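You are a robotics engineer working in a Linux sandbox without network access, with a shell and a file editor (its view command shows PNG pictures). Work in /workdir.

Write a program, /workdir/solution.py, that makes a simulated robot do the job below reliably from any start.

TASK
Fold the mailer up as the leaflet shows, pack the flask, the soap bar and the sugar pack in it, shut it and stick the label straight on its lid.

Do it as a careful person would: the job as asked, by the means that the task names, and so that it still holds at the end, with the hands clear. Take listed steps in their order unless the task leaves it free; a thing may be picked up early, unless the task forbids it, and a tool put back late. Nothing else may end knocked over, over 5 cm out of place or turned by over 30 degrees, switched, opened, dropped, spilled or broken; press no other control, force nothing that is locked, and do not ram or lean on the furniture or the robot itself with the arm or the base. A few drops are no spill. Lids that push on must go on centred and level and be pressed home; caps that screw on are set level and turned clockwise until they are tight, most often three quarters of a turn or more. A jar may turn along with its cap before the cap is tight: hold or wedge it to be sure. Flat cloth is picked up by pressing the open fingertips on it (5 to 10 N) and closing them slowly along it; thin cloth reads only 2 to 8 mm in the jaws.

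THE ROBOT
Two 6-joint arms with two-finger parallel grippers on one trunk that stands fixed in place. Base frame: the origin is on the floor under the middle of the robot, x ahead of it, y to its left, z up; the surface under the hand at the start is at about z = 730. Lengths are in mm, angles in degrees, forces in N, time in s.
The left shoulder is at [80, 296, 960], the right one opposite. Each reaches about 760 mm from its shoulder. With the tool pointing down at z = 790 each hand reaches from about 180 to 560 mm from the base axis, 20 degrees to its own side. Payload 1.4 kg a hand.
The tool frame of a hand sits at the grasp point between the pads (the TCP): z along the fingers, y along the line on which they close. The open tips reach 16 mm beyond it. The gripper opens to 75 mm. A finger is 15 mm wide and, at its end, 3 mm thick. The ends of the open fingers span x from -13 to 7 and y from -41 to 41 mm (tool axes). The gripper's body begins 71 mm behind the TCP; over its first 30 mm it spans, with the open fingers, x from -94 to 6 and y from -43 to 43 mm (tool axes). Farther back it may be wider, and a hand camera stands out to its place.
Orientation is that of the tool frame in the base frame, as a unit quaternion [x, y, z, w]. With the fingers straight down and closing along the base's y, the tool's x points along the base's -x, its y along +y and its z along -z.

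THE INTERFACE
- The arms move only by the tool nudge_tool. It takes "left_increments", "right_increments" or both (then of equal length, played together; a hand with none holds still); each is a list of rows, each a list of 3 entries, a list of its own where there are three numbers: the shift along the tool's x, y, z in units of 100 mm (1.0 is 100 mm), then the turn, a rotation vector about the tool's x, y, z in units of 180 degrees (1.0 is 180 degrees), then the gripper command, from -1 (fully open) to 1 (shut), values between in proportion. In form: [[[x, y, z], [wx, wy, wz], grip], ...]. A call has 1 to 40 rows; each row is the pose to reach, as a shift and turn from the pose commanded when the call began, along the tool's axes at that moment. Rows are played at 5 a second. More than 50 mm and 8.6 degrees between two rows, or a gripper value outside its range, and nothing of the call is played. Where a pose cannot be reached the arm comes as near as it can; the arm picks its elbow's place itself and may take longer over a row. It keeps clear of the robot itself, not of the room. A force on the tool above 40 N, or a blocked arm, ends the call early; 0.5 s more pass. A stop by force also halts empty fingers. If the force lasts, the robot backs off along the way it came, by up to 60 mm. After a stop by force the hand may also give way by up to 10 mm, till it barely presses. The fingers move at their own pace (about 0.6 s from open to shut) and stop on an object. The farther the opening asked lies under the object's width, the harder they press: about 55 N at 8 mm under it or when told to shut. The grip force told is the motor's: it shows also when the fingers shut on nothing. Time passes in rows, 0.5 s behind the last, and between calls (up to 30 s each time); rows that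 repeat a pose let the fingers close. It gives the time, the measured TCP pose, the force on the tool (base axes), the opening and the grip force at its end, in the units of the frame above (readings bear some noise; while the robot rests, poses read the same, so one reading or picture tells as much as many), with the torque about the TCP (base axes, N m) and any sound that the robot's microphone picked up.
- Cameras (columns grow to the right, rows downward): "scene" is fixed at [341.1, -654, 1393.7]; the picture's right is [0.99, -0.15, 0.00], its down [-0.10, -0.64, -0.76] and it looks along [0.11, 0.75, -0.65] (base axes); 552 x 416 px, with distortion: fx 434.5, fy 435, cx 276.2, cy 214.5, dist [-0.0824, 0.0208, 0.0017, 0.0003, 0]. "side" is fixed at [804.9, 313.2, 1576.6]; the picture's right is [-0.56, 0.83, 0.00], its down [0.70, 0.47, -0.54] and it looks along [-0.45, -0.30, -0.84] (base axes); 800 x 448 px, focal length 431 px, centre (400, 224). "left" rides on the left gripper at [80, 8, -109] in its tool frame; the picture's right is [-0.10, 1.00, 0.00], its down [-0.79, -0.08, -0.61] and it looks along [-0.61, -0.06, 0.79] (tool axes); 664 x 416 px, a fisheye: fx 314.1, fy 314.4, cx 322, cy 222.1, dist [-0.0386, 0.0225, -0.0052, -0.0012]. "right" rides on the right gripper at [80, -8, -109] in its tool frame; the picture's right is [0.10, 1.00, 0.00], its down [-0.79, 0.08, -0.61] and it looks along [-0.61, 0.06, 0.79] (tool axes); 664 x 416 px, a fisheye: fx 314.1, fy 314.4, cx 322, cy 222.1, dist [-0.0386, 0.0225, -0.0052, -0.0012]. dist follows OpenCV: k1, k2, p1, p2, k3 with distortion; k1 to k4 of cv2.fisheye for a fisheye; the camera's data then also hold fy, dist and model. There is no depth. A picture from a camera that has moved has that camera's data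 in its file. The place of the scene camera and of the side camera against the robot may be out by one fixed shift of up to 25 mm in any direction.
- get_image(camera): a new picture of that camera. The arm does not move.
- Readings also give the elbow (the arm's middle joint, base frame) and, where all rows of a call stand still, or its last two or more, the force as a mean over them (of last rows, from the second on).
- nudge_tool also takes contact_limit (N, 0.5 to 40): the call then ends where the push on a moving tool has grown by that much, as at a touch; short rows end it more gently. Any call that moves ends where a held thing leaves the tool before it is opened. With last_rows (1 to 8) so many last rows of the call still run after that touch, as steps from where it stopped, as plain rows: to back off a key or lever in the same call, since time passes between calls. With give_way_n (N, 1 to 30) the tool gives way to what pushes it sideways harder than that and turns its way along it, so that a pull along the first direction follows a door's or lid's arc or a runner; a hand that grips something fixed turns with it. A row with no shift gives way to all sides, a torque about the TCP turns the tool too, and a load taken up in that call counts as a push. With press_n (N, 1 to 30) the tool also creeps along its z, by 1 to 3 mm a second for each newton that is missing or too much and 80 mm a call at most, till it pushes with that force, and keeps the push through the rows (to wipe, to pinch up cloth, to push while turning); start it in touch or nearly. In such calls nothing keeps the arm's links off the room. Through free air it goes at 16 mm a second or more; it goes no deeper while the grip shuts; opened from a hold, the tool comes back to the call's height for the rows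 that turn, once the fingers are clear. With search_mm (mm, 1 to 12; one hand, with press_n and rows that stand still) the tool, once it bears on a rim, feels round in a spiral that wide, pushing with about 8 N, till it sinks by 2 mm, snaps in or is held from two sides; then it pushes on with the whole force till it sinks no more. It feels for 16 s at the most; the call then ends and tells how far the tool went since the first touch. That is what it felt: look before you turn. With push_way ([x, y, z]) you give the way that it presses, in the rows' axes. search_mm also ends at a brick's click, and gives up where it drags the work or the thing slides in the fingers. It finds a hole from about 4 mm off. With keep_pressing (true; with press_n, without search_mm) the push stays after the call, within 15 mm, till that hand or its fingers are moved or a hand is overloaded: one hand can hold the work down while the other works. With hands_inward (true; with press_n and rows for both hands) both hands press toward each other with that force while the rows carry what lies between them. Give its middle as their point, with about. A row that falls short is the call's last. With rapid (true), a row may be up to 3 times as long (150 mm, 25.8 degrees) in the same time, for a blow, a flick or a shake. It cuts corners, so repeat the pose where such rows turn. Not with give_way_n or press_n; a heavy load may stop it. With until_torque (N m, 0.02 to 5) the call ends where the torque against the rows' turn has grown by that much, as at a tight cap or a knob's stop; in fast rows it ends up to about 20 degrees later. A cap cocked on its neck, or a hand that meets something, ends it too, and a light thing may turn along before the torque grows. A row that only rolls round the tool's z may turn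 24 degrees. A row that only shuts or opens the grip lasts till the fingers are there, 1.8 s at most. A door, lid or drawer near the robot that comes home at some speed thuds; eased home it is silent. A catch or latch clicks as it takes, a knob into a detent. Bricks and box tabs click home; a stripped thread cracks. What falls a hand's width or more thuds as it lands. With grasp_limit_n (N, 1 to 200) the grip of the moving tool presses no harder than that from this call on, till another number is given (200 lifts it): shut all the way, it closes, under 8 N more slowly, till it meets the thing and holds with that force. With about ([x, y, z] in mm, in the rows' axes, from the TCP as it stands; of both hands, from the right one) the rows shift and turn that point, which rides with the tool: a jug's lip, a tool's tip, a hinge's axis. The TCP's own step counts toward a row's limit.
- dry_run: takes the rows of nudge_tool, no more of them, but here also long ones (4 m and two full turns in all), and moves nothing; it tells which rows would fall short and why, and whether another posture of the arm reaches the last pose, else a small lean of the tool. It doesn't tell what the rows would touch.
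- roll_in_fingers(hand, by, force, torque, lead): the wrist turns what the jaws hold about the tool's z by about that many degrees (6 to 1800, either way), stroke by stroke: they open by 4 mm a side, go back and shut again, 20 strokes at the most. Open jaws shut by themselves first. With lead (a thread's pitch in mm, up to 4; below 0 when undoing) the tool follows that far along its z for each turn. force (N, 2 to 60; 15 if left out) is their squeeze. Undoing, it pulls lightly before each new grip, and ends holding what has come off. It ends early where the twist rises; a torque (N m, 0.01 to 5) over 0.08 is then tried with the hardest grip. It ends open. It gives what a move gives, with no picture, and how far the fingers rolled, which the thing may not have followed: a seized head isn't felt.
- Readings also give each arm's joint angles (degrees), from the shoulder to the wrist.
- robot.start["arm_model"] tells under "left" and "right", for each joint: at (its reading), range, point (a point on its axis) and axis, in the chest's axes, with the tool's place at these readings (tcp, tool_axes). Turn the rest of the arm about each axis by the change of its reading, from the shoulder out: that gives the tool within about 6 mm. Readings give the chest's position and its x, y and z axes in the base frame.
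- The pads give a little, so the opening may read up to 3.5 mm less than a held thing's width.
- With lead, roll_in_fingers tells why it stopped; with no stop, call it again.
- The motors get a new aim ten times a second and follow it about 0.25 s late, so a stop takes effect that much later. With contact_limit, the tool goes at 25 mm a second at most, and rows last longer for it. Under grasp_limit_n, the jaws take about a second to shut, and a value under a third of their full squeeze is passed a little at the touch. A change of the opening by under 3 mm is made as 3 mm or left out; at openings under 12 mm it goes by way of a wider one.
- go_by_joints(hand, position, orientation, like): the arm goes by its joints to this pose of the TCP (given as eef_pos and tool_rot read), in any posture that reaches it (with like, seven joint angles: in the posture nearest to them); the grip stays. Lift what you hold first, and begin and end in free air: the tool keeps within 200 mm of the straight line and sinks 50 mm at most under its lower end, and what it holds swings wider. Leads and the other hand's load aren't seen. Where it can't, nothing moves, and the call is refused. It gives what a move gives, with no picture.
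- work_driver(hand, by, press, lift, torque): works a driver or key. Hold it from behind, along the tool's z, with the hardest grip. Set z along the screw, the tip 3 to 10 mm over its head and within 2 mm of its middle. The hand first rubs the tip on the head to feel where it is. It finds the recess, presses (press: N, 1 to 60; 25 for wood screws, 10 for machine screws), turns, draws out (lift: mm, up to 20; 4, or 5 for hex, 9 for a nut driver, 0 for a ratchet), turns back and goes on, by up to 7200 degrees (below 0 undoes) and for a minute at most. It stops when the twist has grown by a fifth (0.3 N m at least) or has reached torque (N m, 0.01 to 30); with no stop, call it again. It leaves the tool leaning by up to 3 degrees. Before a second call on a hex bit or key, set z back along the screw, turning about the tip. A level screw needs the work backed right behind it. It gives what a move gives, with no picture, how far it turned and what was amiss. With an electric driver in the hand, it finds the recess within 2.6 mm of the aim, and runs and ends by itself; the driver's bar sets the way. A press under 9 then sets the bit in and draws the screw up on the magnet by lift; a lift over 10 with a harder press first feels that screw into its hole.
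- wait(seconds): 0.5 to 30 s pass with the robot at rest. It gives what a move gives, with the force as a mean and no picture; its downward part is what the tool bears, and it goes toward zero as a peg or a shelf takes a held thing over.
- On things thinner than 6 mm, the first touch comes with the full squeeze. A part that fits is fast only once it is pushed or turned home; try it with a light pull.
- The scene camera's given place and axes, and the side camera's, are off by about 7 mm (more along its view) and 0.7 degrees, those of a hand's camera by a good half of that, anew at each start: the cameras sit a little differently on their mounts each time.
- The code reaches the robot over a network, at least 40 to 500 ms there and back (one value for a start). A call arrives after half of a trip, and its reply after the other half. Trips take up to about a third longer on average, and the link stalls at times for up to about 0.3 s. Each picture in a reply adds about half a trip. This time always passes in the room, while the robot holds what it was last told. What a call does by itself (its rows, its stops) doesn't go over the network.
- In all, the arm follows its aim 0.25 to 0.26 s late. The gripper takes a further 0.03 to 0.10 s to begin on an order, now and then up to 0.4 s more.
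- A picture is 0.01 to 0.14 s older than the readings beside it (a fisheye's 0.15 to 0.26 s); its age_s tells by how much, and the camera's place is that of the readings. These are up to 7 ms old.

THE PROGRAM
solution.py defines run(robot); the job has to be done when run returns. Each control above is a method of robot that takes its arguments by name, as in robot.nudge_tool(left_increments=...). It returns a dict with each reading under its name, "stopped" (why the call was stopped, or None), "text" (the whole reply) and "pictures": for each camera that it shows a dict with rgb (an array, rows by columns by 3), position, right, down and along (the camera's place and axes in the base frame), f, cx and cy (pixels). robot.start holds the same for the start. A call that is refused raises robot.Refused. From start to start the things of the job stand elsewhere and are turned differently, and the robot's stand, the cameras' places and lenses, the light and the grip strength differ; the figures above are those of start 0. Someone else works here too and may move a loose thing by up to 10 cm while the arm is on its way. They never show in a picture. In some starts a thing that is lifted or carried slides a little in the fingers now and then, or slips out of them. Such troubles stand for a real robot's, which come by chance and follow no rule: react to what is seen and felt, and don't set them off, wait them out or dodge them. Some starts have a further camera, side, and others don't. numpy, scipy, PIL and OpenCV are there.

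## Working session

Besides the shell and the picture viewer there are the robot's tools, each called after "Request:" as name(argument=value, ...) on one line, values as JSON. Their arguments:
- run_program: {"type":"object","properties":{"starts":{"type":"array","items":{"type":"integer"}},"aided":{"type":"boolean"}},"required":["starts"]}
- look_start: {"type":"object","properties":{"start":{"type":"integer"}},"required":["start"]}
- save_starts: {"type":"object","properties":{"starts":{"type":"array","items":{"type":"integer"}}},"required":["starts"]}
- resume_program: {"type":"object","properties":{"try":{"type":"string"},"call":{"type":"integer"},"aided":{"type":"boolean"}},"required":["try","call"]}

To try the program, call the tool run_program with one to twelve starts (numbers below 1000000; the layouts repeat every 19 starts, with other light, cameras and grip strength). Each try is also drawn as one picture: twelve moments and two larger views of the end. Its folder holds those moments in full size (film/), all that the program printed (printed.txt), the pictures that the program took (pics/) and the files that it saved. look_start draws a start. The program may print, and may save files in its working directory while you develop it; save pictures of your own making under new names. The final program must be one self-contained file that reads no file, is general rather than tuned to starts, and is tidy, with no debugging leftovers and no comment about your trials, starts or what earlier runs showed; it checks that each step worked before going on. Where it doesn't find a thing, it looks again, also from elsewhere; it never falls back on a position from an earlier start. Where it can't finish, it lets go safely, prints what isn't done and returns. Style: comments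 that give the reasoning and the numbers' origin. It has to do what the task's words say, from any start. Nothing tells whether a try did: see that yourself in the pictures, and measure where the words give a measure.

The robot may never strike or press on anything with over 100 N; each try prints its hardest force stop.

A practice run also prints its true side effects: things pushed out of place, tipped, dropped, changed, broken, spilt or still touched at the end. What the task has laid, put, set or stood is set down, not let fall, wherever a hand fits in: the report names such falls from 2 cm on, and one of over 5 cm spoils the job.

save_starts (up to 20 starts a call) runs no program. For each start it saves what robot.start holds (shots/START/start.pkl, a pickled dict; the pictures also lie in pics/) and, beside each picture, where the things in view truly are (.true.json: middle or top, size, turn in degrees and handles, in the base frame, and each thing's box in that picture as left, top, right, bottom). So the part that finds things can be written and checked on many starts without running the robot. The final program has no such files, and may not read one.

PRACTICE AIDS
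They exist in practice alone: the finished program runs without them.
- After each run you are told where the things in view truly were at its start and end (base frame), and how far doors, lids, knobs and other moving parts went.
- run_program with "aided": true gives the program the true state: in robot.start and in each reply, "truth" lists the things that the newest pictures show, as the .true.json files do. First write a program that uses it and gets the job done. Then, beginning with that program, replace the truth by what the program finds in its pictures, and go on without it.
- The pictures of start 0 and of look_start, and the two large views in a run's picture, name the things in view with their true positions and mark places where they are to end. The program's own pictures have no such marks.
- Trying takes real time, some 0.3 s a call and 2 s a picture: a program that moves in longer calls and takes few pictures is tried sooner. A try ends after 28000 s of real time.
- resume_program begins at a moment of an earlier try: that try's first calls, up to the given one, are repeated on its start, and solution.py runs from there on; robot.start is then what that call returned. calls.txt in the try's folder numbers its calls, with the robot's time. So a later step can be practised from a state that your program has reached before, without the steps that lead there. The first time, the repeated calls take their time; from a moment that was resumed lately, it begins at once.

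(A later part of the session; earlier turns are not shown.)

View /workdir/v/a.png

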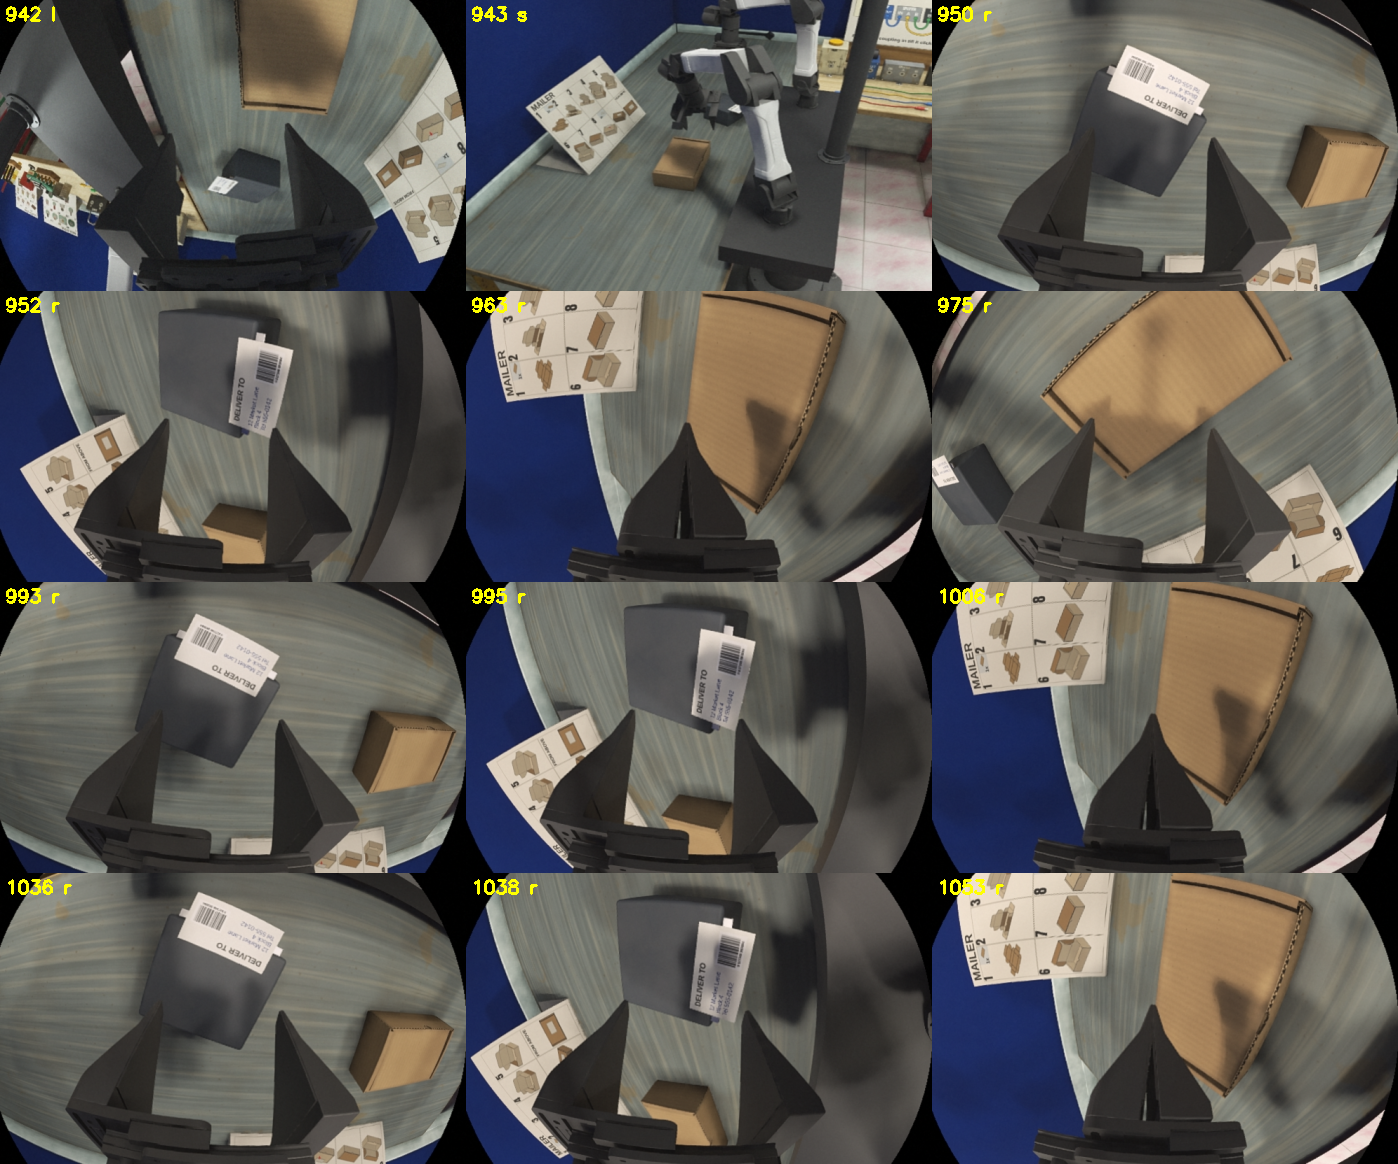

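```bash
cd /workdir && cat tools/build.py; cat exp/lab.py; echo ------; cat exp/all2.py; echo -----; cat src/ORDER; sed -n 2405,2430p solution.py; sed -n 2690,2740p solution.py; grep -n "    def go(" -A62 solution.py | head -100; grep -n "def upright" -A8 solution.py; grep -n "    def choose(" -A18 solution.py; grep -n "    def rate(" -A22 solution.py
```

```text
import sys,glob,pickle,base64,zlib
from where import folder
parts=open('/workdir/src/ORDER').read().split()
s=''.join(open(f'/workdir/src/{n}.py').read() for n in parts)
s+='\nN0 = 0\nSTATE = None\n'
if len(sys.argv)>2:
    f=folder(sys.argv[2])+f'/mark_{sys.argv[3]}.pkl'; raw=open(f,'rb').read()
    n=pickle.loads(raw)[0]; print('resume',f.split('/')[-2],'call',n)
    s+=f'N0 = {n}\nSTATE = {base64.b64encode(zlib.compress(raw))!r}\n'
s+=open('/workdir/src/dev.py').read()+open('/workdir/exp/common.py').read()+open(f'/workdir/exp/{sys.argv[1]}.py').read()
compile(s,'solution.py','exec'); open('/workdir/solution.py','w').write(s)
RESCUE = False
CAP = 900
def experiment(d):
    Packer.LABEL_SPOT = np.array([12, 90, 3.0])
    k = int(d.start['left_eef_pos'][0] * 10) % 3
    Packer.LABEL_GRIPS = [g for g in Packer.LABEL_GRIPS if g[1] <= (50, 50, 23)[k]]
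    b = whole(d, 1)
    for st in STAGES[-2:-1]:
        try: b.perform(st[1])
        except Failure as e: d.say('FAIL', e); break
        finally:
            t, m = d.truth['label'], d.truth['mailer']
            d.say('LABEL', (rot('z', -m['yaw']) @ np.subtract(t['centre'], m['centre'])).round(), round(wrap(t['yaw'] - m['yaw'])), t['tilt'])
    b.withdraw()
------
RESCUE = False
CAP = 2450
def experiment(d): whole(d)
_run = run
def run(robot):
    _run(robot)
    raise SystemExit(1)     # a logging build must never stand as the delivered program
-----
base cam model arm shape track find bot fold pack job
        # Steps along one axis come first; slanting ones only where much is still amiss.
        while any(improves(tuple(best + size * way)) for way in ways if np.abs(way).sum() == 1 or least > 0.7):
            pass
    return least, best


class Job(Packer):
    """The stages of the job. Each first brings the mailer to a site, then does what is still to do, and checks it."""

    SET = {'front': 76, 'tuck': 55, 'left wing': 88, 'right wing': 88, 'lid': 72}       # from these angles on a crease stays as it is

    def lacks(self, crease, least=None):
        return self.tracker.angles[crease] < (least or self.SET.get(crease, np.inf))

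    def require(self, crease, least=None):
        self.check(not self.lacks(crease, least), f'the {crease} panel stands at only {self.tracker.angles[crease]:.0f} degrees')

    def find_things(self):
        self.survey(list(LOOKS))
        self.aside = max(self.aside, *[abs(self.things[name].T[1, 3]) + 70 for name in ITEMS])
        self.find_leaflet()
        self.locate('label')

    def raise_panel(self, site, name, least, peak):
        if self.lacks(name, least):
            self.shift(site)

    def regrip(self, side, T, force):
        pass

    def press_home(self, side, X, clicks):
        super().press_home(side, X, clicks)
        self.clicks = clicks

    def fold_flat(self, name, least, peak):
        for rest in (0, least - 12):
            self.look(changed={name: rest})
            self.prise(name, peak)

    def find_in_box(self, hand, name):
        return self.BERTHS[name][0]

    def load(self, site, name):
        self.shift(site)
        self.choose(self.GRIPS, lambda *grip: self.rate_berth(self.hands[name], name, *grip), name)


STAGES = (('finding the mailer', 'find_mailer'),
          ('finding the goods and the label', 'find_things'),
          ('creasing a back ear', 'raise_first_ear'),
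          *[(f'creasing the {side} back ear', 'raise_panel', side + ' back ear', 90, 178) for side in HANDS],
          *[(f'creasing the {side} inner wall', 'raise_panel', side + ' inner', 60, 118) for side in HANDS],
          ('raising the front wall', 'raise_panel', 'front', 70, 150),
          ('setting the front wall upright', 'straighten_front'),
          *[(f'creasing the {side} end', 'crease_end', side) for side in HANDS],
          ('raising the back wall and rolling the left side', 'fold_body'),
          ('rolling the right side', 'fold_right_side'),
          *[(f'packing the {name}', 'load', name) for name in ITEMS],
          ('drawing the goods together', 'gather'),
          ('folding the tuck flap and the right wing', 'fold_flaps'),
          ('folding the left wing', 'fold_left_wing'),
          ('shutting the lid', 'close'),
          ('laying the label on the lid', 'put_label_on'),
          ('pressing the label down', 'stick_label'))
AT_A_SITE = ('raise_panel', 'straighten_front', 'crease_end', 'fold_body', 'fold_right_side', 'load', 'gather', 'fold_flaps',
             'fold_left_wing', 'close')


def run(robot):
    job, stages = Job(robot), list(STAGES)
    while stages and job.attempt(*stages[0]):
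        del stages[0]
    try:
        job.withdraw()
    except (Failure, robot.Refused) as trouble:
        print(f'The hands may not be clear: {trouble}')
    print('Not done: ' + '; '.join(what for what, *_ in stages) if stages else 'Done.')
1114:    def go(self, hand, *path, opening=None, speed=20, **options):
1115-        """Lead the hand through these poses in straight lines; speed is in mm per row (5 rows a second).
1116-        The opening is one value, set at once, or a list with a value for each pose."""
1117-        arm = self.arms[hand]
1118-        path = [self.here(hand), *path]
1119-        opening = arm.opening if opening is None else opening
1120-        stops = [opening] * len(path) if np.isscalar(opening) else [arm.opening, *opening]
1121-        joints, openings = [], []
1122-        for A, B, a, b in zip(path, path[1:], stops, stops[1:]):
1123-            length, angle = gap(A, B)
1124-            count = int(max(length / speed, abs(b - a) / speed, angle / min(5, speed / 2))) + 1
1125-            if len(path) == 2 and (arm.push.any() or options.get('push') is not None):
1126-                count = max(count, 4)
1127-            for t in np.arange(1, count + 1) / count:
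1128-                joints.append(arm.solve(between(A, B, t)))
1129-                openings.append(a + t * (b - a))
1130-        worst = min(joints, key=arm.leeway)
1131-        if arm.leeway(worst) < -2:
1132-            raise Failure(f'the {hand} hand cannot reach that far (joints {worst.round()})')
1133-        self.follow(hand, joints, openings, **options)
1134-
1135-    def creep(self, hand, T, back):
1136-        """Come to a pose in two equal legs from `back` away; the first shows how far each joint trails here."""
1137-        arm = self.arms[hand]
1138-        self.go(hand, pose(back) @ T, hold=0)
1139-        before = arm.goal
1140-        self.go(hand, pose(np.divide(back, 2)) @ T, speed=6)
1141-        for j in np.flatnonzero(np.abs(arm.goal - before) > 0.4):
1142-            forward = arm.goal[j] > before[j]
1143-            arm.lag[int(forward), j] = np.clip((arm.told[j] - arm.q[j]) * (1 if forward else -1), 0.2, 2)
1144-        self.go(hand, T, speed=6)
1145-
1146-    # ------------------------------------------------------------ keeping clear
1147-
1148-    def posture(self, hand, T=None, opening=None, tip=None):
1149-        """An arm's balls, as commanded and as they truly are: now, or with its hand at T and, if a tip
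1150-        is given, pressing down with it."""
1151-        arm = self.arms[hand]
1152-        if T is None:
1153-            return balls(arm, arm.told, arm.opening), placed(arm, arm.goal, arm.opening)[1]
1154-        q = arm.solve(T, 1)
1155-        read, true = placed(arm, q, opening, T)
1156-        return read if tip is None else balls(arm, q + arm.give(q, PRESS, tip), opening), true
1157-
1158-    def spare(self, body, beside=None, card=None, touching=False, but=()):
1159-        """The room (mm) that an arm has beyond what it needs: from the robot itself, the table, the things
1160-        on it, the other arm (beside) and the card (a k-d tree). Touching lets the fingers off the last and the table."""
1161-        read, true = body
1162-        free = true[2 * len(ROUGH_FINGER):] if touching else true
1163-        hand = read[:, 3] <= 30
1164-        room = [(one[:, ::2] - STAND).max(1) - one[:, 3] - guard for one, guard in ((read, GUARDS[0]), (true[hand], 5))]
1165-        room += [distance(read[hand], read[-UPPER_ARM:]) - GUARDS[2], free[:, 2] - free[:, 3] - TABLE - 8]
1166-        room += [thing.distance(true[:, :3]) - true[:, 3] - 8 for name, thing in self.things.items() if name not in but]
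1167-        if beside is not None:
1168-            room += [distance(read, beside[0]) - GUARDS[1], distance(true, beside[1]) - 15]
1169-        if card is not None:
1170-            room.append(card.query(free[:, :3], distance_upper_bound=120)[0] - free[:, 3] - (4 if touching else 12))
1171-        return min(np.min(r) for r in room)
1172-
1173-    def card(self, angles=None, M=None):
1174-        """The mailer as a k-d tree of points: as it is, or with these angles and at this pose."""
1175-        return cKDTree(card_points(self.tracker.M if M is None else M, {**self.tracker.angles, **(angles or {})}))
1176-
--
2651:    def go(self, hand, *path, opening=None, push=None, point=TIP, **_):
2652-        arm = self.arms[hand]
2653-        arm.goal = arm.q = arm.solve(path[-1], 1)
2654-        arm.told = arm.goal if push is None else arm.goal + arm.give(arm.goal, push, point)
2655-        if opening is not None:
2656-            arm.opening = arm.width = np.ravel(opening)[-1]
2657-        self.note(0.45 + min(self.spare(self.posture(hand), touching=True) / 15, arm.leeway(arm.goal) / 10))
2658-
2659-    def travel(self, hand, T, opening=None):
2660-        self.go(hand, T, opening=opening)
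2661-
2662-    def creep(self, hand, T, back):
2663-        self.go(hand, T)
2664-
2665-    def look(self, *names, changed=None, **_):
2666-        self.tracker.loosen(0, changed or {})
2667-
2668-    def check(self, condition, trouble):
2669-        pass
2670-
2671-    def dwell(self):
2672-        pass
2673-
2674-    def clear_way(self, sites):
2675-        pass
2676-
2677-    def sweep(self, site):
2678-        return [site]
2679-
2680-    def shift(self, site):
2681-        self.note(self.clearance(site) / 6 - 0.8)
2682-        super().shift(site)
2683-        self.tracker.put(site)
2684-
2685-    def press_tabs(self, side, forces, clicks):
2686-        self.go(side, self.here(side), push=-0.85 * max(forces) * UP)
111:def upright(bearing, pitch=0.0, lean=0.0):
112-    """A hand's orientation. Its camera side points to this bearing (0 is x) and is
113-    lowered by pitch; lean then tips the whole hand about that bearing, to the right as seen along it."""
114-    return rot('z', bearing) @ rot('x', lean) @ rot('y', pitch) @ np.diag([1.0, -1.0, -1.0])
115-
116-
117-# ---------------------------------------------------------------- the cameras
118-
119-class Picture:
1204:    def choose(self, options, rating, what, least=-0.3):
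1205-        """The best option. The margins of `spare` allow for a rating a little under 0 (-0.3 is 4.5 mm)."""
1206-        option, score = self.best(options, rating)
1207-        self.check(score > least, f'no hand can get at {what}')
1208-        return option
1209-
1210-    def travel(self, hand, T, opening=None, speed=30):
1211-        """Go to T through free air, by the joints, round whatever is in the way."""
1212-        arm = self.arms[hand]
1213-        if arm.adrift:
1214-            self.anchor(hand)
1215-        opening = arm.opening if opening is None else opening
1216-        start, end = arm.goal, arm.solve(T)
1217-        if arm.leeway(end) < -2:
1218-            raise Failure(f'the {hand} hand cannot reach that far (joints {end.round()})')
1219-        beside, card, wide = self.posture(other(hand)), self.card(), max(opening, arm.opening)
1220-
1221-        def spare(q):
1222-            return self.spare(placed(arm, q, wide), beside, card)
--
2646:    def choose(self, options, rating, what, least=None):
2647-        option, score = self.best(options, rating)
2648-        self.note(score)
2649-        return option
2650-
2651-    def go(self, hand, *path, opening=None, push=None, point=TIP, **_):
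2652-        arm = self.arms[hand]
2653-        arm.goal = arm.q = arm.solve(path[-1], 1)
2654-        arm.told = arm.goal if push is None else arm.goal + arm.give(arm.goal, push, point)
2655-        if opening is not None:
2656-            arm.opening = arm.width = np.ravel(opening)[-1]
2657-        self.note(0.45 + min(self.spare(self.posture(hand), touching=True) / 15, arm.leeway(arm.goal) / 10))
2658-
2659-    def travel(self, hand, T, opening=None):
2660-        self.go(hand, T, opening=opening)
2661-
2662-    def creep(self, hand, T, back):
2663-        self.go(hand, T)
2664-
1182:    def rate(self, hand, keys, beside=None, cards=None, but=()):
1183-        """How well a hand fits these poses and openings: 1 with room to spare, below 0 not at all."""
1184-        arm = self.arms[hand]
1185-        worst = min(1, *[(arm.leeway(arm.solve(key[0], 0)) - 1.5) / 10 for key in keys])
1186-        for key, card in zip(keys, cards or [None] * len(keys)):
1187-            if worst > self.to_beat:
1188-                worst = min(worst, self.spare(self.posture(hand, *key), beside, card, True, but) / 15)
1189-        return worst
1190-
1191-    def best(self, options, rating):
1192-        """The first option that rates well, or else the best one; and its rating."""
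1193-        outer, best, highest = self.to_beat, options[0], -np.inf
1194-        for option in options:
1195-            self.to_beat = highest
1196-            score = rating(*option)
1197-            if score > highest:
1198-                best, highest = option, score
1199-            if highest > 0.7:
1200-                break
1201-        self.to_beat = outer
1202-        return best, highest
1203-
1204-    def choose(self, options, rating, what, least=-0.3):
```

```bash
cd /workdir && export OMP_NUM_THREADS=1 && cat > /tmp/lb.py <<'E'
import sys,json,glob,numpy as np
sys.path.insert(0,'/tmp')
from pc import pics
P=pics('109_start353')
for c in (950,952,993,995,1036,1038,1083):
    j=json.load(open(P[c][:-4]+'.json'))
    print(c,{k:(np.round(v,2).tolist() if k in('position','right','down','along') else '') for k,v in j.items() if k in('position','right','down','along')})
E
python3 /tmp/lb.py; for i in $(seq 0 18); do python3 - <<E
import json,glob
for f in glob.glob('/workdir/shots/$((200+i))/**/*.true.json',recursive=True):
    t=json.load(open(f)); t=t if isinstance(t,list) else t.get('things',t)
    s=[x for x in t if x.get('name')=='label']
    if s: print($((200+i))%19, {k:v for k,v in s[0].items() if k in ('middle','turn','turn_deg','turned')}); break
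E
done
```

```text
950 {'position': [248.2, -313.1, 1019.8], 'right': [-0.07, 1.0, 0.02], 'down': [0.89, 0.05, 0.45], 'along': [0.45, 0.05, -0.89]}
952 {'position': [207.5, -358.1, 981.2], 'right': [-0.86, 0.23, -0.46], 'down': [-0.05, 0.85, 0.52], 'along': [0.52, 0.47, -0.72]}
993 {'position': [248.3, -309.7, 1017.9], 'right': [-0.06, 1.0, 0.03], 'down': [0.89, 0.05, 0.45], 'along': [0.45, 0.05, -0.89]}
995 {'position': [192.6, -351.3, 978.5], 'right': [-0.85, 0.26, -0.46], 'down': [-0.03, 0.85, 0.52], 'along': [0.53, 0.46, -0.72]}
1036 {'position': [237.0, -306.5, 1017.7], 'right': [-0.06, 1.0, 0.02], 'down': [0.89, 0.05, 0.44], 'along': [0.44, 0.05, -0.9]}
1038 {'position': [182.6, -355.7, 981.9], 'right': [-0.89, 0.23, -0.38], 'down': [-0.02, 0.84, 0.55], 'along': [0.45, 0.5, -0.74]}
1083 {'position': [209.5, -300.8, 1021.8], 'right': [-0.06, 1.0, 0.02], 'down': [0.9, 0.04, 0.44], 'along': [0.44, 0.05, -0.9]}
10 {}
11 {}
12 {}
13 {}
14 {}
15 {}
16 {}
17 {}
18 {}
0 {}
1 {}
2 {}
3 {}
4 {}
5 {}
6 {}
7 {}
8 {}
9 {}
```

```bash
cd /workdir && cat exp/common.py | head -70; grep -n "truth" src/dev.py | head; grep -n "^def square_up" -A26 solution.py; cat > exp/peel.py <<'E'
RESCUE = False
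CAP = 500
VAR = {283:(0,0,0), 279:(0,0,0), 243:(0,0,0), 375:(4,0,0), 378:(8,0,0), 456:(8,0,0), 519:(0,-6,0), 458:(0,6,0), 326:(4,-4,0), 462:(-4,0,0), 403:(8,0,1), 491:(4,0,1)}
def experiment(d):
    Packer.LABEL_SPOT = np.array([12, 90, 60.0])
    Packer.LABEL_GRIPS = [g for g in Packer.LABEL_GRIPS if g[1] <= 28]
    Job.find_leaflet = lambda self: None
    b = whole(d, 1)
    t0 = dict(d.truth['label'])
    dY, dZ, new = VAR[min(VAR, key=lambda k: abs(k - t0['centre'][0]))]
    L = b.things['label'].T
    hand = nearer(L); arm = b.arms[hand]
    def rating(*grip):
        keys = b.peeling_path(grip)
        keys += [(pose(60 * UP) @ T, opening) for T, opening in keys[::3]]
        return b.rate(hand, keys, but=['label'])
    grip = b.choose(b.LABEL_GRIPS, rating, 'label')
    d.say('PEEL var', dY, dZ, new, 'grip', grip, 'truth in L', apply(inv(L), np.array(t0['centre'], float)).round(1))
    b.things['label'].T = L2 = L @ pose([0, dY, dZ])
    keys = b.peeling_path(grip)
    if new: keys[1] = (pose(-8 * L[:3, 1]) @ keys[1][0], keys[1][1])
    def report(what, see=False):
        p = b.picture(hand); t = d.truth['label']
        d.say('PEEL', what, 'tip', apply(inv(L) @ arm.true_pose(), b.lower_tip(grip, arm.width)).round(1), 'w', round(arm.width, 1),
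              'label', (L[:3, :3].T @ np.subtract(t['centre'], t0['centre'])).round(1), 'tilt', t.get('tilt'), 'yaw', round(t['yaw'] - t0['yaw']))
        if see:
            try: d.say('PEEL   seen', (inv(L) @ square_up(p, L))[:3, 3].round(1))
            except Exception as e: d.say('PEEL   not seen', e)
    b.travel(hand, pose(60 * UP) @ keys[0][0], keys[0][1]); report('above', True)
    b.creep(hand, keys[0][0], 30 * UP); report('k0', True)
    for k in (1, 2, 3):
        b.go(hand, keys[k][0], opening=[keys[k][1]], speed=3, grasp_limit_n=200, **({'hold': 4} if k == 3 else {})); report(f'k{k}')
    b.go(hand, pose(28 * UP - 18 * L[:3, 1]) @ keys[3][0], speed=4); report('pulled')
    b.go(hand, pose(60 * UP) @ keys[3][0]); report('up')
_run = run
def run(robot):
    _run(robot)
    raise SystemExit(1)
E
python3 tools/build.py peel
```

```text
TRUE = {'mailer front wall': 'front', 'mailer back wall': 'back', 'mailer lid': 'lid', 'mailer tuck flap': 'tuck'}
for _s in HANDS: TRUE.update({f'mailer {_s} {a}': f'{_s} {c}' for a, c in (('inner wall', 'inner'), ('outer wall', 'outer'), ('wall top', 'top'), ('front ear', 'front ear'), ('back ear', 'back ear'), ('lid wing', 'wing'))})
MOCK = globals().get('MOCK', False)
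def now(d): return {TRUE[k]: v['now'] for k, v in d.truth.items() if k in TRUE}
def where(b, h, point=TIP): return apply(inv(b.tracker.M) @ b.arms[h].true_pose(), point).round(1)
def tips(b, h): w = b.arms[h].width / 2; return f"{where(b, h, [0, -w, 16])}{where(b, h, [0, w, 16])} f{b.arms[h].squeeze}"
def aided_look(b, *names, moved=0, changed=None, spread=8, otherwise=None):
    d = b.robot; tr = b.tracker; ps = [b.picture(name) for name in names]
    tr.loosen(moved, changed or {}, spread)
    for k in range(len(names)): d.log[-1 - k][3].update(P=tr.P.astype(np.float64), x0=tr.x.copy(), changed=changed, moved=moved, spread=spread, otherwise=otherwise, true=now(d), fresh=list(d.fresh), names=names)
    if not MOCK and d.helped:
        for k, v in now(d).items(): tr.expect(tr.block['mailer'][6 + CREASES.index(k)], v, 0.3)
    n = [tr.update(ps, changed or (), otherwise)]
    wrong = ' '.join(f"{short(k)}{tr.angles[k]:.0f}/{v:.0f}" for k, v in now(d).items() if abs(tr.angles[k] - v) > 5)
    m = d.truth.get('mailer'); off = np.r_[tr.M[:2, 3] - m['centre'][:2], wrap(yaw(tr.M) - m['yaw'])] if m else np.zeros(3)
    jump = np.abs(off - getattr(d, 'off', 0)).max() > 3 if 'off' in d.__dict__ else True
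    if not MOCK and (changed or d.verbose or not all(n) or jump or wrong != d.__dict__.get('wrong')):
        d.say('look', ''.join(x[0] for x in names), *n, f'off{off.round()}' if jump else '', *[f'{short(k)}~{v:.0f}' for k, v in list((changed or {}).items())[:4]], f'WRONG {wrong}' if wrong and wrong != d.__dict__.get('wrong') else '', d.angles())
    if not MOCK and d.rescue:
        seen = {t['name'] for l in d.log[-len(names):] for t in l[2].get('truth') or []} | set(d.fresh)
        for k in seen & set(TRUE):
            v = d.truth[k]['now']
            if abs(tr.angles[TRUE[k]] - v) > 14: d.say('RESCUE', short(TRUE[k])); tr.expect(tr.block['mailer'][6 + CREASES.index(TRUE[k])], v, 2)
    d.wrong = wrong
    if jump: d.off = off
    return sum(n)
def short(k): return ''.join(w[0] for w in k.split()) if ' ' in k else k[:2]
def aid(helped=False):
    Dev.helped = helped; Dev.rescue = globals().get('RESCUE', False)
    find0 = find
    def found(picture, looks, T, reach, ground=WOOD):
        s, T = find0(picture, looks, T, reach, ground); d = Dev.it
        n = [k for k, v in LOOKS.items() if v[-1] == looks[-1]][0]; t = d.truth.get(n)
        if t and not MOCK: d.say('find', n[:4], f'{s:.2f}', np.r_[T[:2, 3] - t['centre'][:2] - d.off[:2], wrap(yaw(T) - t['yaw'])].round())
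        return s, T
    globals()['find'] = found
    Bot.glance = aided_look
    choose, go = Folder.choose, Bot.go
    def chosen(b, options, rating, what, *a):
        o = choose(b, options, rating, what, *a); s = f"{what[4:]} {' '.join(str(x) if np.isscalar(x) else str(np.round(x[:2, -1] if np.ndim(x) == 2 else x, 1)) for x in o)}"
        if what != 'a view' and s != b.robot.__dict__.get('chosen'): b.robot.say(s, round(rating(*o), 1))
        b.robot.chosen = s; return o
    site0 = Job.best_site
    def sited(b, *a):
        S = site0(b, *a); r = Rehearsal(b, np.inf); getattr(r, a[0])(S, *a[1:]); b.robot.say('site', *S[:2, 3].round().astype(int), round(yaw(S)), f'c{r.want:.1f}'); return S
    Job.best_site = sited
    def went(b, h, *a, **k):
        go(b, h, *a, **k); d = b.robot
        if d.verbose: d.say(h[0], tips(b, h), d.angles())
    Folder.choose, Bot.go = chosen, went
def whole(d, last=99, first=None):
    """the job from its start or from a saved state on"""
    aid(); b = d.bot = d.restore() if STATE else Job(d)
    globals()['print'] = d.say
    for k in range(getattr(b, 'stage', 0) if first is None else first, min(len(STAGES), last + 1)):
        t = time.process_time(); b.stage = k
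        if not b.attempt(*STAGES[k]): d.say('GIVEN UP', k); break
        b.stage = k + 1; open(f'mark_{k}.pkl', 'wb').write(d.state())
        d.say('DONE', k, STAGES[k][1], f'{time.process_time() - t:.0f}s', *([f"{n[:4]}{np.r_[x.T[:2, 3] - (d.truth[n]['centre'][:2] + d.off[:2] if n in d.truth and n in LOOKS else 0), yaw(x.T) - (d.truth[n]['yaw'] if n in d.truth and n in LOOKS else 0)].round()}" for n, x in b.things.items()] if k == 1 and not MOCK else []))
    else:
        if last > 50: b.withdraw()
    return b
8:        s.log = [('start', {}, robot.start, {})]; s.truth = {}; s.note(robot.start)
11:        for t in r.get('truth') or []:
12:            s.truth[t['name']] = t; s.fresh.append(t['name'])
15:            if w and w not in s.fresh and np.hypot(*s.truth[n]['axis'][:2]) < 0.5:
16:                a = s.truth[n]['axis']; y = np.radians(s.truth['mailer']['yaw']); out = np.array([-np.sin(y), np.cos(y)]) * (1 if 'back' in n else -1)
17:                s.truth[w] = dict(now=float(np.degrees(np.arctan2(abs(a[2]), np.sign(a[2]) * out @ a[:2])))); s.fresh.append(w)
21:        m = s.truth.get('mailer', {})
22:        return f"M{m.get('centre')} {m.get('yaw')} t{m.get('tilt')} " + ' '.join(f"{''.join(w[0] for w in n.split()[1:])}={s.truth[n]['now']:.1f}" for n in sorted(s.fresh) if abs(s.truth[n].get('now', 0)) > 0.25)
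906:def square_up(picture, T):
907-    """Refine the label's pose by its four edges: there the blue falls off, whatever it lies on."""
908-    x, y, nx, ny = np.array([(x, 23 * s, 0, s) for x in range(-36, 37, 6) for s in (1, -1)]
909-                            + [(42.5 * s, y, s, 0) for y in range(-18, 19, 6) for s in (1, -1)]).T[..., None]
910-    offsets = np.arange(-4, 6, 0.25)
911-    for _ in range(2):
912-        lines = np.stack(np.broadcast_arrays(x + nx * offsets, y + ny * offsets, 0), -1)
913-        blue = picture.sample(apply(T, lines), picture.colour)[0][..., 2]
914-        found = offsets[gaussian_filter1d(blue, 3, axis=1, order=1).argmin(1)]
915-        effects = np.c_[nx, ny, np.radians(x * ny - y * nx), np.ones(len(x))]       # of shift, turn and size
916-        fit = least_squares(lambda v: effects @ v - found, np.zeros(4), loss='soft_l1', f_scale=0.3).x
917-        T = T @ pose([*fit[:2], 0], rot('z', fit[2]))
918-    return T
919-
920-
921-def find_anywhere(pictures, name, middles):
922-    """Search each picture widely round these places, and take the find on which the pictures agree best:
923-    whatever else looks alike does not lie at the thing's height, and so seems to move between them."""
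924-    finds = [match(picture, LOOKS[name], pose([*middle, TABLE - BOUNDS[name][0][2]]), 290, 5, np.arange(0.0, 360, 12))
925-             for picture in pictures for middle in middles]
926-    places = [T for _, T in sorted(finds, key=lambda found: -found[0])[:6]]
927-    seen = [sorted((match(picture, LOOKS[name], T, 15, 2, np.arange(-9, 9.1, 3)) for picture in pictures), key=lambda found: -found[0])
928-            for T in places]
929-    return max(seen, key=lambda views: views[0][0] + (views[1][0] + views[2][0]) / 2)[0]
930-
931-
932-# ---------------------------------------------------------------- moving
```

Request:
run_program(starts=[350,351,352,353,354,355,356,357,358,359,360,361], aided=true)

```text
start 350: the program crashed; ended at 144 s after 69 calls; force stops 0; side effects: po label is still touched; picture: runs/110_start350/film.png
truly, at the start (base frame, mm): mailer middle [236.0, -50.0, 731.0], turned -100.0 degrees; flask middle [293.0, 355.0, 740.0], turned 125.0 degrees; mailer inside top [240.0, -51.0, 733.0], turned -100.0 degrees; soap bar middle [430.0, 192.0, 740.0], turned -173.0 degrees; sugar pack middle [452.0, 344.0, 740.0], turned 125.0 degrees; label middle [375.0, -287.0, 805.0], turned -125.0 degrees; mailer back wall middle [326.0, -66.0, 731.0], turned to -0.0 degrees (shut 90.0, open 0.0); mailer lid middle [413.0, -82.0, 731.0], turned to -0.0 degrees (shut 90.0, open 0.0); mailer left inner wall middle [272.0, 151.0, 731.0], turned to 0.0 degrees (shut 90.0, open 0.0); mailer right back ear middle [302.0, -190.0, 731.0], turned to 0.0 degrees (shut 90.0, open 0.0); mailer left wall top middle [266.0, 117.0, 731.0], turned to 0.0 degrees (shut 90.0, open 0.0); mailer right lid wing middle [393.0, -196.0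, 731.0], turned to 0.0 degrees (shut 90.0, open 0.0); mailer right outer wall middle [212.0, -183.0, 731.0], turned to -0.0 degrees (shut 90.0, open 0.0); mailer left back ear middle [346.0, 58.0, 731.0], turned to 0.0 degrees (shut 90.0, open 0.0); mailer left outer wall middle [260.0, 83.0, 731.0], turned to -0.0 degrees (shut 90.0, open 0.0); mailer left lid wing middle [434.0, 31.0, 731.0], turned to 0.0 degrees (shut 90.0, open 0.0)
truly, at the end (base frame, mm): mailer middle [236.0, -50.0, 731.0], turned -100.0 degrees; flask middle [293.0, 355.0, 740.0], turned 125.0 degrees; mailer inside top [240.0, -51.0, 733.0], turned -100.0 degrees; soap bar middle [430.0, 192.0, 740.0], turned -173.0 degrees; sugar pack middle [452.0, 344.0, 740.0], turned 125.0 degrees; label middle [375.0, -281.0, 866.0], turned -123.0 degrees; label feeder middle [425.0, -321.0, 767.0], turned -125.0 degrees; mailer right lid wing middle [393.0, -196.0, 731.0], turned to 0.0 degrees (shut 90.0, open 0.0); mailer right back ear middle [302.0, -190.0, 731.0], turned to 0.0 degrees (shut 90.0, open 0.0); mailer right inner wall middle [200.0, -251.0, 731.0], turned to 0.0 degrees (shut 90.0, open 0.0); mailer right wall top middle [206.0, -218.0, 731.0], turned to 0.0 degrees (shut 90.0, open 0.0); mailer right outer wall middle [212.0, -183.0, 731.0], turned to -0.0 degrees (shut 90.0, open 0.0); mailer lid middle [413.0, -82.0, 731.0], turned to -0.0 degrees (shut 90.0, open 0.0); mailer back wall middle [326.0, -66.0, 731.0], turned to -0.0 degrees (shut 90.0, open 0.0); mailer tuck flap middle [497.0, -97.0, 731.0], turned to -0.0 degrees (shut 90.0, open 0.0); mailer right front ear middle [126.0, -159.0, 731.0], turned to -0.0 degrees (shut 90.0, open 0.0)
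truly, parts that move: mailer back wall turns from 90 (shut) to 0 (open) degrees: -0 at the start, -0 to -0 on the way, -0 at the end; mailer lid turns from 90 (shut) to 0 (open) degrees: -0 at the start, -0 to -0 on the way, -0 at the end; mailer left inner wall turns from 90 (shut) to 0 (open) degrees: 0 at the start, 0 to 0 on the way, 0 at the end; mailer right back ear turns from 90 (shut) to 0 (open) degrees: 0 at the start, 0 to 0 on the way, 0 at the end; mailer left wall top turns from 90 (shut) to 0 (open) degrees: 0 at the start, 0 to 0 on the way, 0 at the end; mailer right lid wing turns from 90 (shut) to 0 (open) degrees: 0 at the start, 0 to 0 on the way, 0 at the end; mailer right outer wall turns from 90 (shut) to 0 (open) degrees: -0 at the start, -0 to -0 on the way, -0 at the end; mailer left back ear turns from 90 (shut) to 0 (open) degrees: 0 at the start, 0 to 0 on the way, 0 at the end

start 351: the program crashed; ended at 149 s after 69 calls; force stops 0; side effects: po label is still touched; picture: runs/110_start351/film.png
truly, at the start (base frame, mm): mailer middle [243.0, 152.0, 731.0], turned -82.0 degrees; flask middle [220.0, 512.0, 740.0], turned 95.0 degrees; mailer inside top [247.0, 153.0, 733.0], turned -82.0 degrees; soap bar middle [499.0, 383.0, 740.0], turned 90.0 degrees; sugar pack middle [399.0, 474.0, 740.0], turned -50.0 degrees; label middle [378.0, -180.0, 805.0], turned -91.0 degrees; mailer right outer wall middle [261.0, 18.0, 731.0], turned to -0.0 degrees (shut 90.0, open 0.0); mailer left inner wall middle [217.0, 355.0, 731.0], turned to 0.0 degrees (shut 90.0, open 0.0); mailer right wall top middle [266.0, -16.0, 731.0], turned to 0.0 degrees (shut 90.0, open 0.0); mailer left wall top middle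 [221.0, 321.0, 731.0], turned to 0.0 degrees (shut 90.0, open 0.0); mailer right back ear middle [348.0, 39.0, 731.0], turned to 0.0 degrees (shut 90.0, open 0.0); mailer right inner wall middle [270.0, -50.0, 731.0], turned to 0.0 degrees (shut 90.0, open 0.0); mailer left outer wall middle [226.0, 286.0, 731.0], turned to -0.0 degrees (shut 90.0, open 0.0); mailer right front ear middle [172.0, 16.0, 731.0], turned to -0.0 degrees (shut 90.0, open 0.0); mailer left back ear middle [315.0, 289.0, 731.0], turned to 0.0 degrees (shut 90.0, open 0.0); mailer back wall middle [333.0, 164.0, 731.0], turned to -0.0 degrees (shut 90.0, open 0.0)
truly, at the end (base frame, mm): mailer middle [243.0, 152.0, 731.0], turned -82.0 degrees; flask middle [220.0, 512.0, 740.0], turned 95.0 degrees; mailer inside top [247.0, 153.0, 733.0], turned -82.0 degrees; soap bar middle [499.0, 383.0, 740.0], turned 90.0 degrees; sugar pack middle [399.0, 474.0, 740.0], turned -50.0 degrees; label middle [383.0, -177.0, 869.0], turned -90.0 degrees; label feeder middle [438.0, -180.0, 767.0], turned -91.0 degrees; mailer right inner wall middle [270.0, -50.0, 731.0], turned to 0.0 degrees (shut 90.0, open 0.0); mailer right wall top middle [266.0, -16.0, 731.0], turned to 0.0 degrees (shut 90.0, open 0.0); mailer left back ear middle [315.0, 289.0, 731.0], turned to 0.0 degrees (shut 90.0, open 0.0); mailer left inner wall middle [217.0, 355.0, 731.0], turned to 0.0 degrees (shut 90.0, open 0.0); mailer left wall top middle [221.0, 321.0, 731.0], turned to 0.0 degrees (shut 90.0, open 0.0); mailer right back ear middle [348.0, 39.0, 731.0], turned to 0.0 degrees (shut 90.0, open 0.0); mailer left outer wall middle [226.0, 286.0, 731.0], turned to -0.0 degrees (shut 90.0, open 0.0); mailer left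 lid wing middle [407.0, 290.0, 731.0], turned to 0.0 degrees (shut 90.0, open 0.0); mailer right outer wall middle [261.0, 18.0, 731.0], turned to -0.0 degrees (shut 90.0, open 0.0)
truly, parts that move: mailer right outer wall turns from 90 (shut) to 0 (open) degrees: -0 at the start, -0 to -0 on the way, -0 at the end; mailer left inner wall turns from 90 (shut) to 0 (open) degrees: 0 at the start, 0 to 0 on the way, 0 at the end; mailer right wall top turns from 90 (shut) to 0 (open) degrees: 0 at the start, 0 to 0 on the way, 0 at the end; mailer left wall top turns from 90 (shut) to 0 (open) degrees: 0 at the start, 0 to 0 on the way, 0 at the end; mailer right back ear turns from 90 (shut) to 0 (open) degrees: 0 at the start, 0 to 0 on the way, 0 at the end; mailer right inner wall turns from 90 (shut) to 0 (open) degrees: 0 at the start, 0 to 0 on the way, 0 at the end; mailer left outer wall turns from 90 (shut) to 0 (open) degrees: -0 at the start, -0 to -0 on the way, -0 at the end; mailer right front ear turns from 90 (shut) to 0 (open) degrees: -0 at the start, -0 to -0 on the way, -0 at the end

start 352: the program crashed; ended at 154 s after 69 calls; force stops 0; side effects: po label is still touched; picture: runs/110_start352/film.png
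truly, at the start (base frame, mm): mailer middle [388.0, 133.0, 731.0], turned -85.0 degrees; flask middle [510.0, 386.0, 740.0], turned 2.0 degrees; mailer inside top [392.0, 133.0, 733.0], turned -85.0 degrees; soap bar middle [648.0, 418.0, 740.0], turned -75.0 degrees; sugar pack middle [582.0, 526.0, 740.0], turned -6.0 degrees; label middle [456.0, -204.0, 805.0], turned -100.0 degrees; mailer right front ear middle [310.0, 0.0, 731.0], turned to -0.0 degrees (shut 90.0, open 0.0); mailer right outer wall middle [400.0, -1.0, 731.0], turned to -0.0 degrees (shut 90.0, open 0.0); mailer right wall top middle [403.0, -36.0, 731.0], turned to 0.0 degrees (shut 90.0, open 0.0); mailer left front ear middle [289.0, 251.0, 731.0], turned to -0.0 degrees (shut 90.0, open 0.0); mailer front wall middle [298.0, 125.0, 731.0], turned to 0.0 degrees (shut 90.0, open 0.0); mailer left inner wall middle [371.0, 336.0, 731.0], turned to 0.0 degrees (shut 90.0, open 0.0); mailer left wall top middle [374.0, 302.0, 731.0], turned to 0.0 degrees (shut 90.0, open 0.0); mailer right inner wall middle [406.0, -70.0, 731.0], turned to 0.0 degrees (shut 90.0, open 0.0); mailer left outer wall middle [377.0, 268.0, 731.0], turned to -0.0 degrees (shut 90.0, open 0.0); mailer left back ear middle [466.0, 266.0, 731.0], turned to 0.0 degrees (shut 90.0, open 0.0)
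truly, at the end (base frame, mm): mailer middle [388.0, 133.0, 731.0], turned -85.0 degrees; flask middle [510.0, 386.0, 740.0], turned 2.0 degrees; mailer inside top [392.0, 133.0, 733.0], turned -85.0 degrees; soap bar middle [648.0, 418.0, 740.0], turned -75.0 degrees; sugar pack middle [582.0, 526.0, 740.0], turned -6.0 degrees; label middle [454.0, -201.0, 875.0], turned -100.0 degrees; label feeder middle [515.0, -215.0, 767.0], turned -100.0 degrees; mailer right inner wall middle [406.0, -70.0, 731.0], turned to 0.0 degrees (shut 90.0, open 0.0); mailer right wall top middle [403.0, -36.0, 731.0], turned to 0.0 degrees (shut 90.0, open 0.0); mailer left inner wall middle [371.0, 336.0, 731.0], turned to 0.0 degrees (shut 90.0, open 0.0); mailer right outer wall middle [400.0, -1.0, 731.0], turned to -0.0 degrees (shut 90.0, open 0.0); mailer left wall top middle [374.0, 302.0, 731.0], turned to 0.0 degrees (shut 90.0, open 0.0); mailer right back ear middle [488.0, 15.0, 731.0], turned to 0.0 degrees (shut 90.0, open 0.0); mailer left front ear middle [289.0, 251.0, 731.0], turned to -0.0 degrees (shut 90.0, open 0.0); mailer left outer wall middle [377.0, 268.0, 731.0], turned to -0.0 degrees (shut 90.0, open 0.0); mailer right front ear middle [310.0, 0.0, 731.0], turned to -0.0 degrees (shut 90.0, open 0.0)
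truly, parts that move: mailer right front ear turns from 90 (shut) to 0 (open) degrees: -0 at the start, -0 to -0 on the way, -0 at the end; mailer right outer wall turns from 90 (shut) to 0 (open) degrees: -0 at the start, -0 to -0 on the way, -0 at the end; mailer right wall top turns from 90 (shut) to 0 (open) degrees: 0 at the start, 0 to 0 on the way, 0 at the end; mailer left front ear turns from 90 (shut) to 0 (open) degrees: -0 at the start, -0 to -0 on the way, -0 at the end; mailer front wall turns from 90 (shut) to 0 (open) degrees: 0 at the start, 0 to 0 on the way, 0 at the end; mailer left inner wall turns from 90 (shut) to 0 (open) degrees: 0 at the start, 0 to 0 on the way, 0 at the end; mailer left wall top turns from 90 (shut) to 0 (open) degrees: 0 at the start, 0 to 0 on the way, 0 at the end; mailer right inner wall turns from 90 (shut) to 0 (open) degrees: 0 at the start, 0 to 0 on the way, 0 at the end

start 353: the program crashed; ended at 151 s after 69 calls; force stops 0; side effects: po label is still touched; picture: runs/110_start353/film.png
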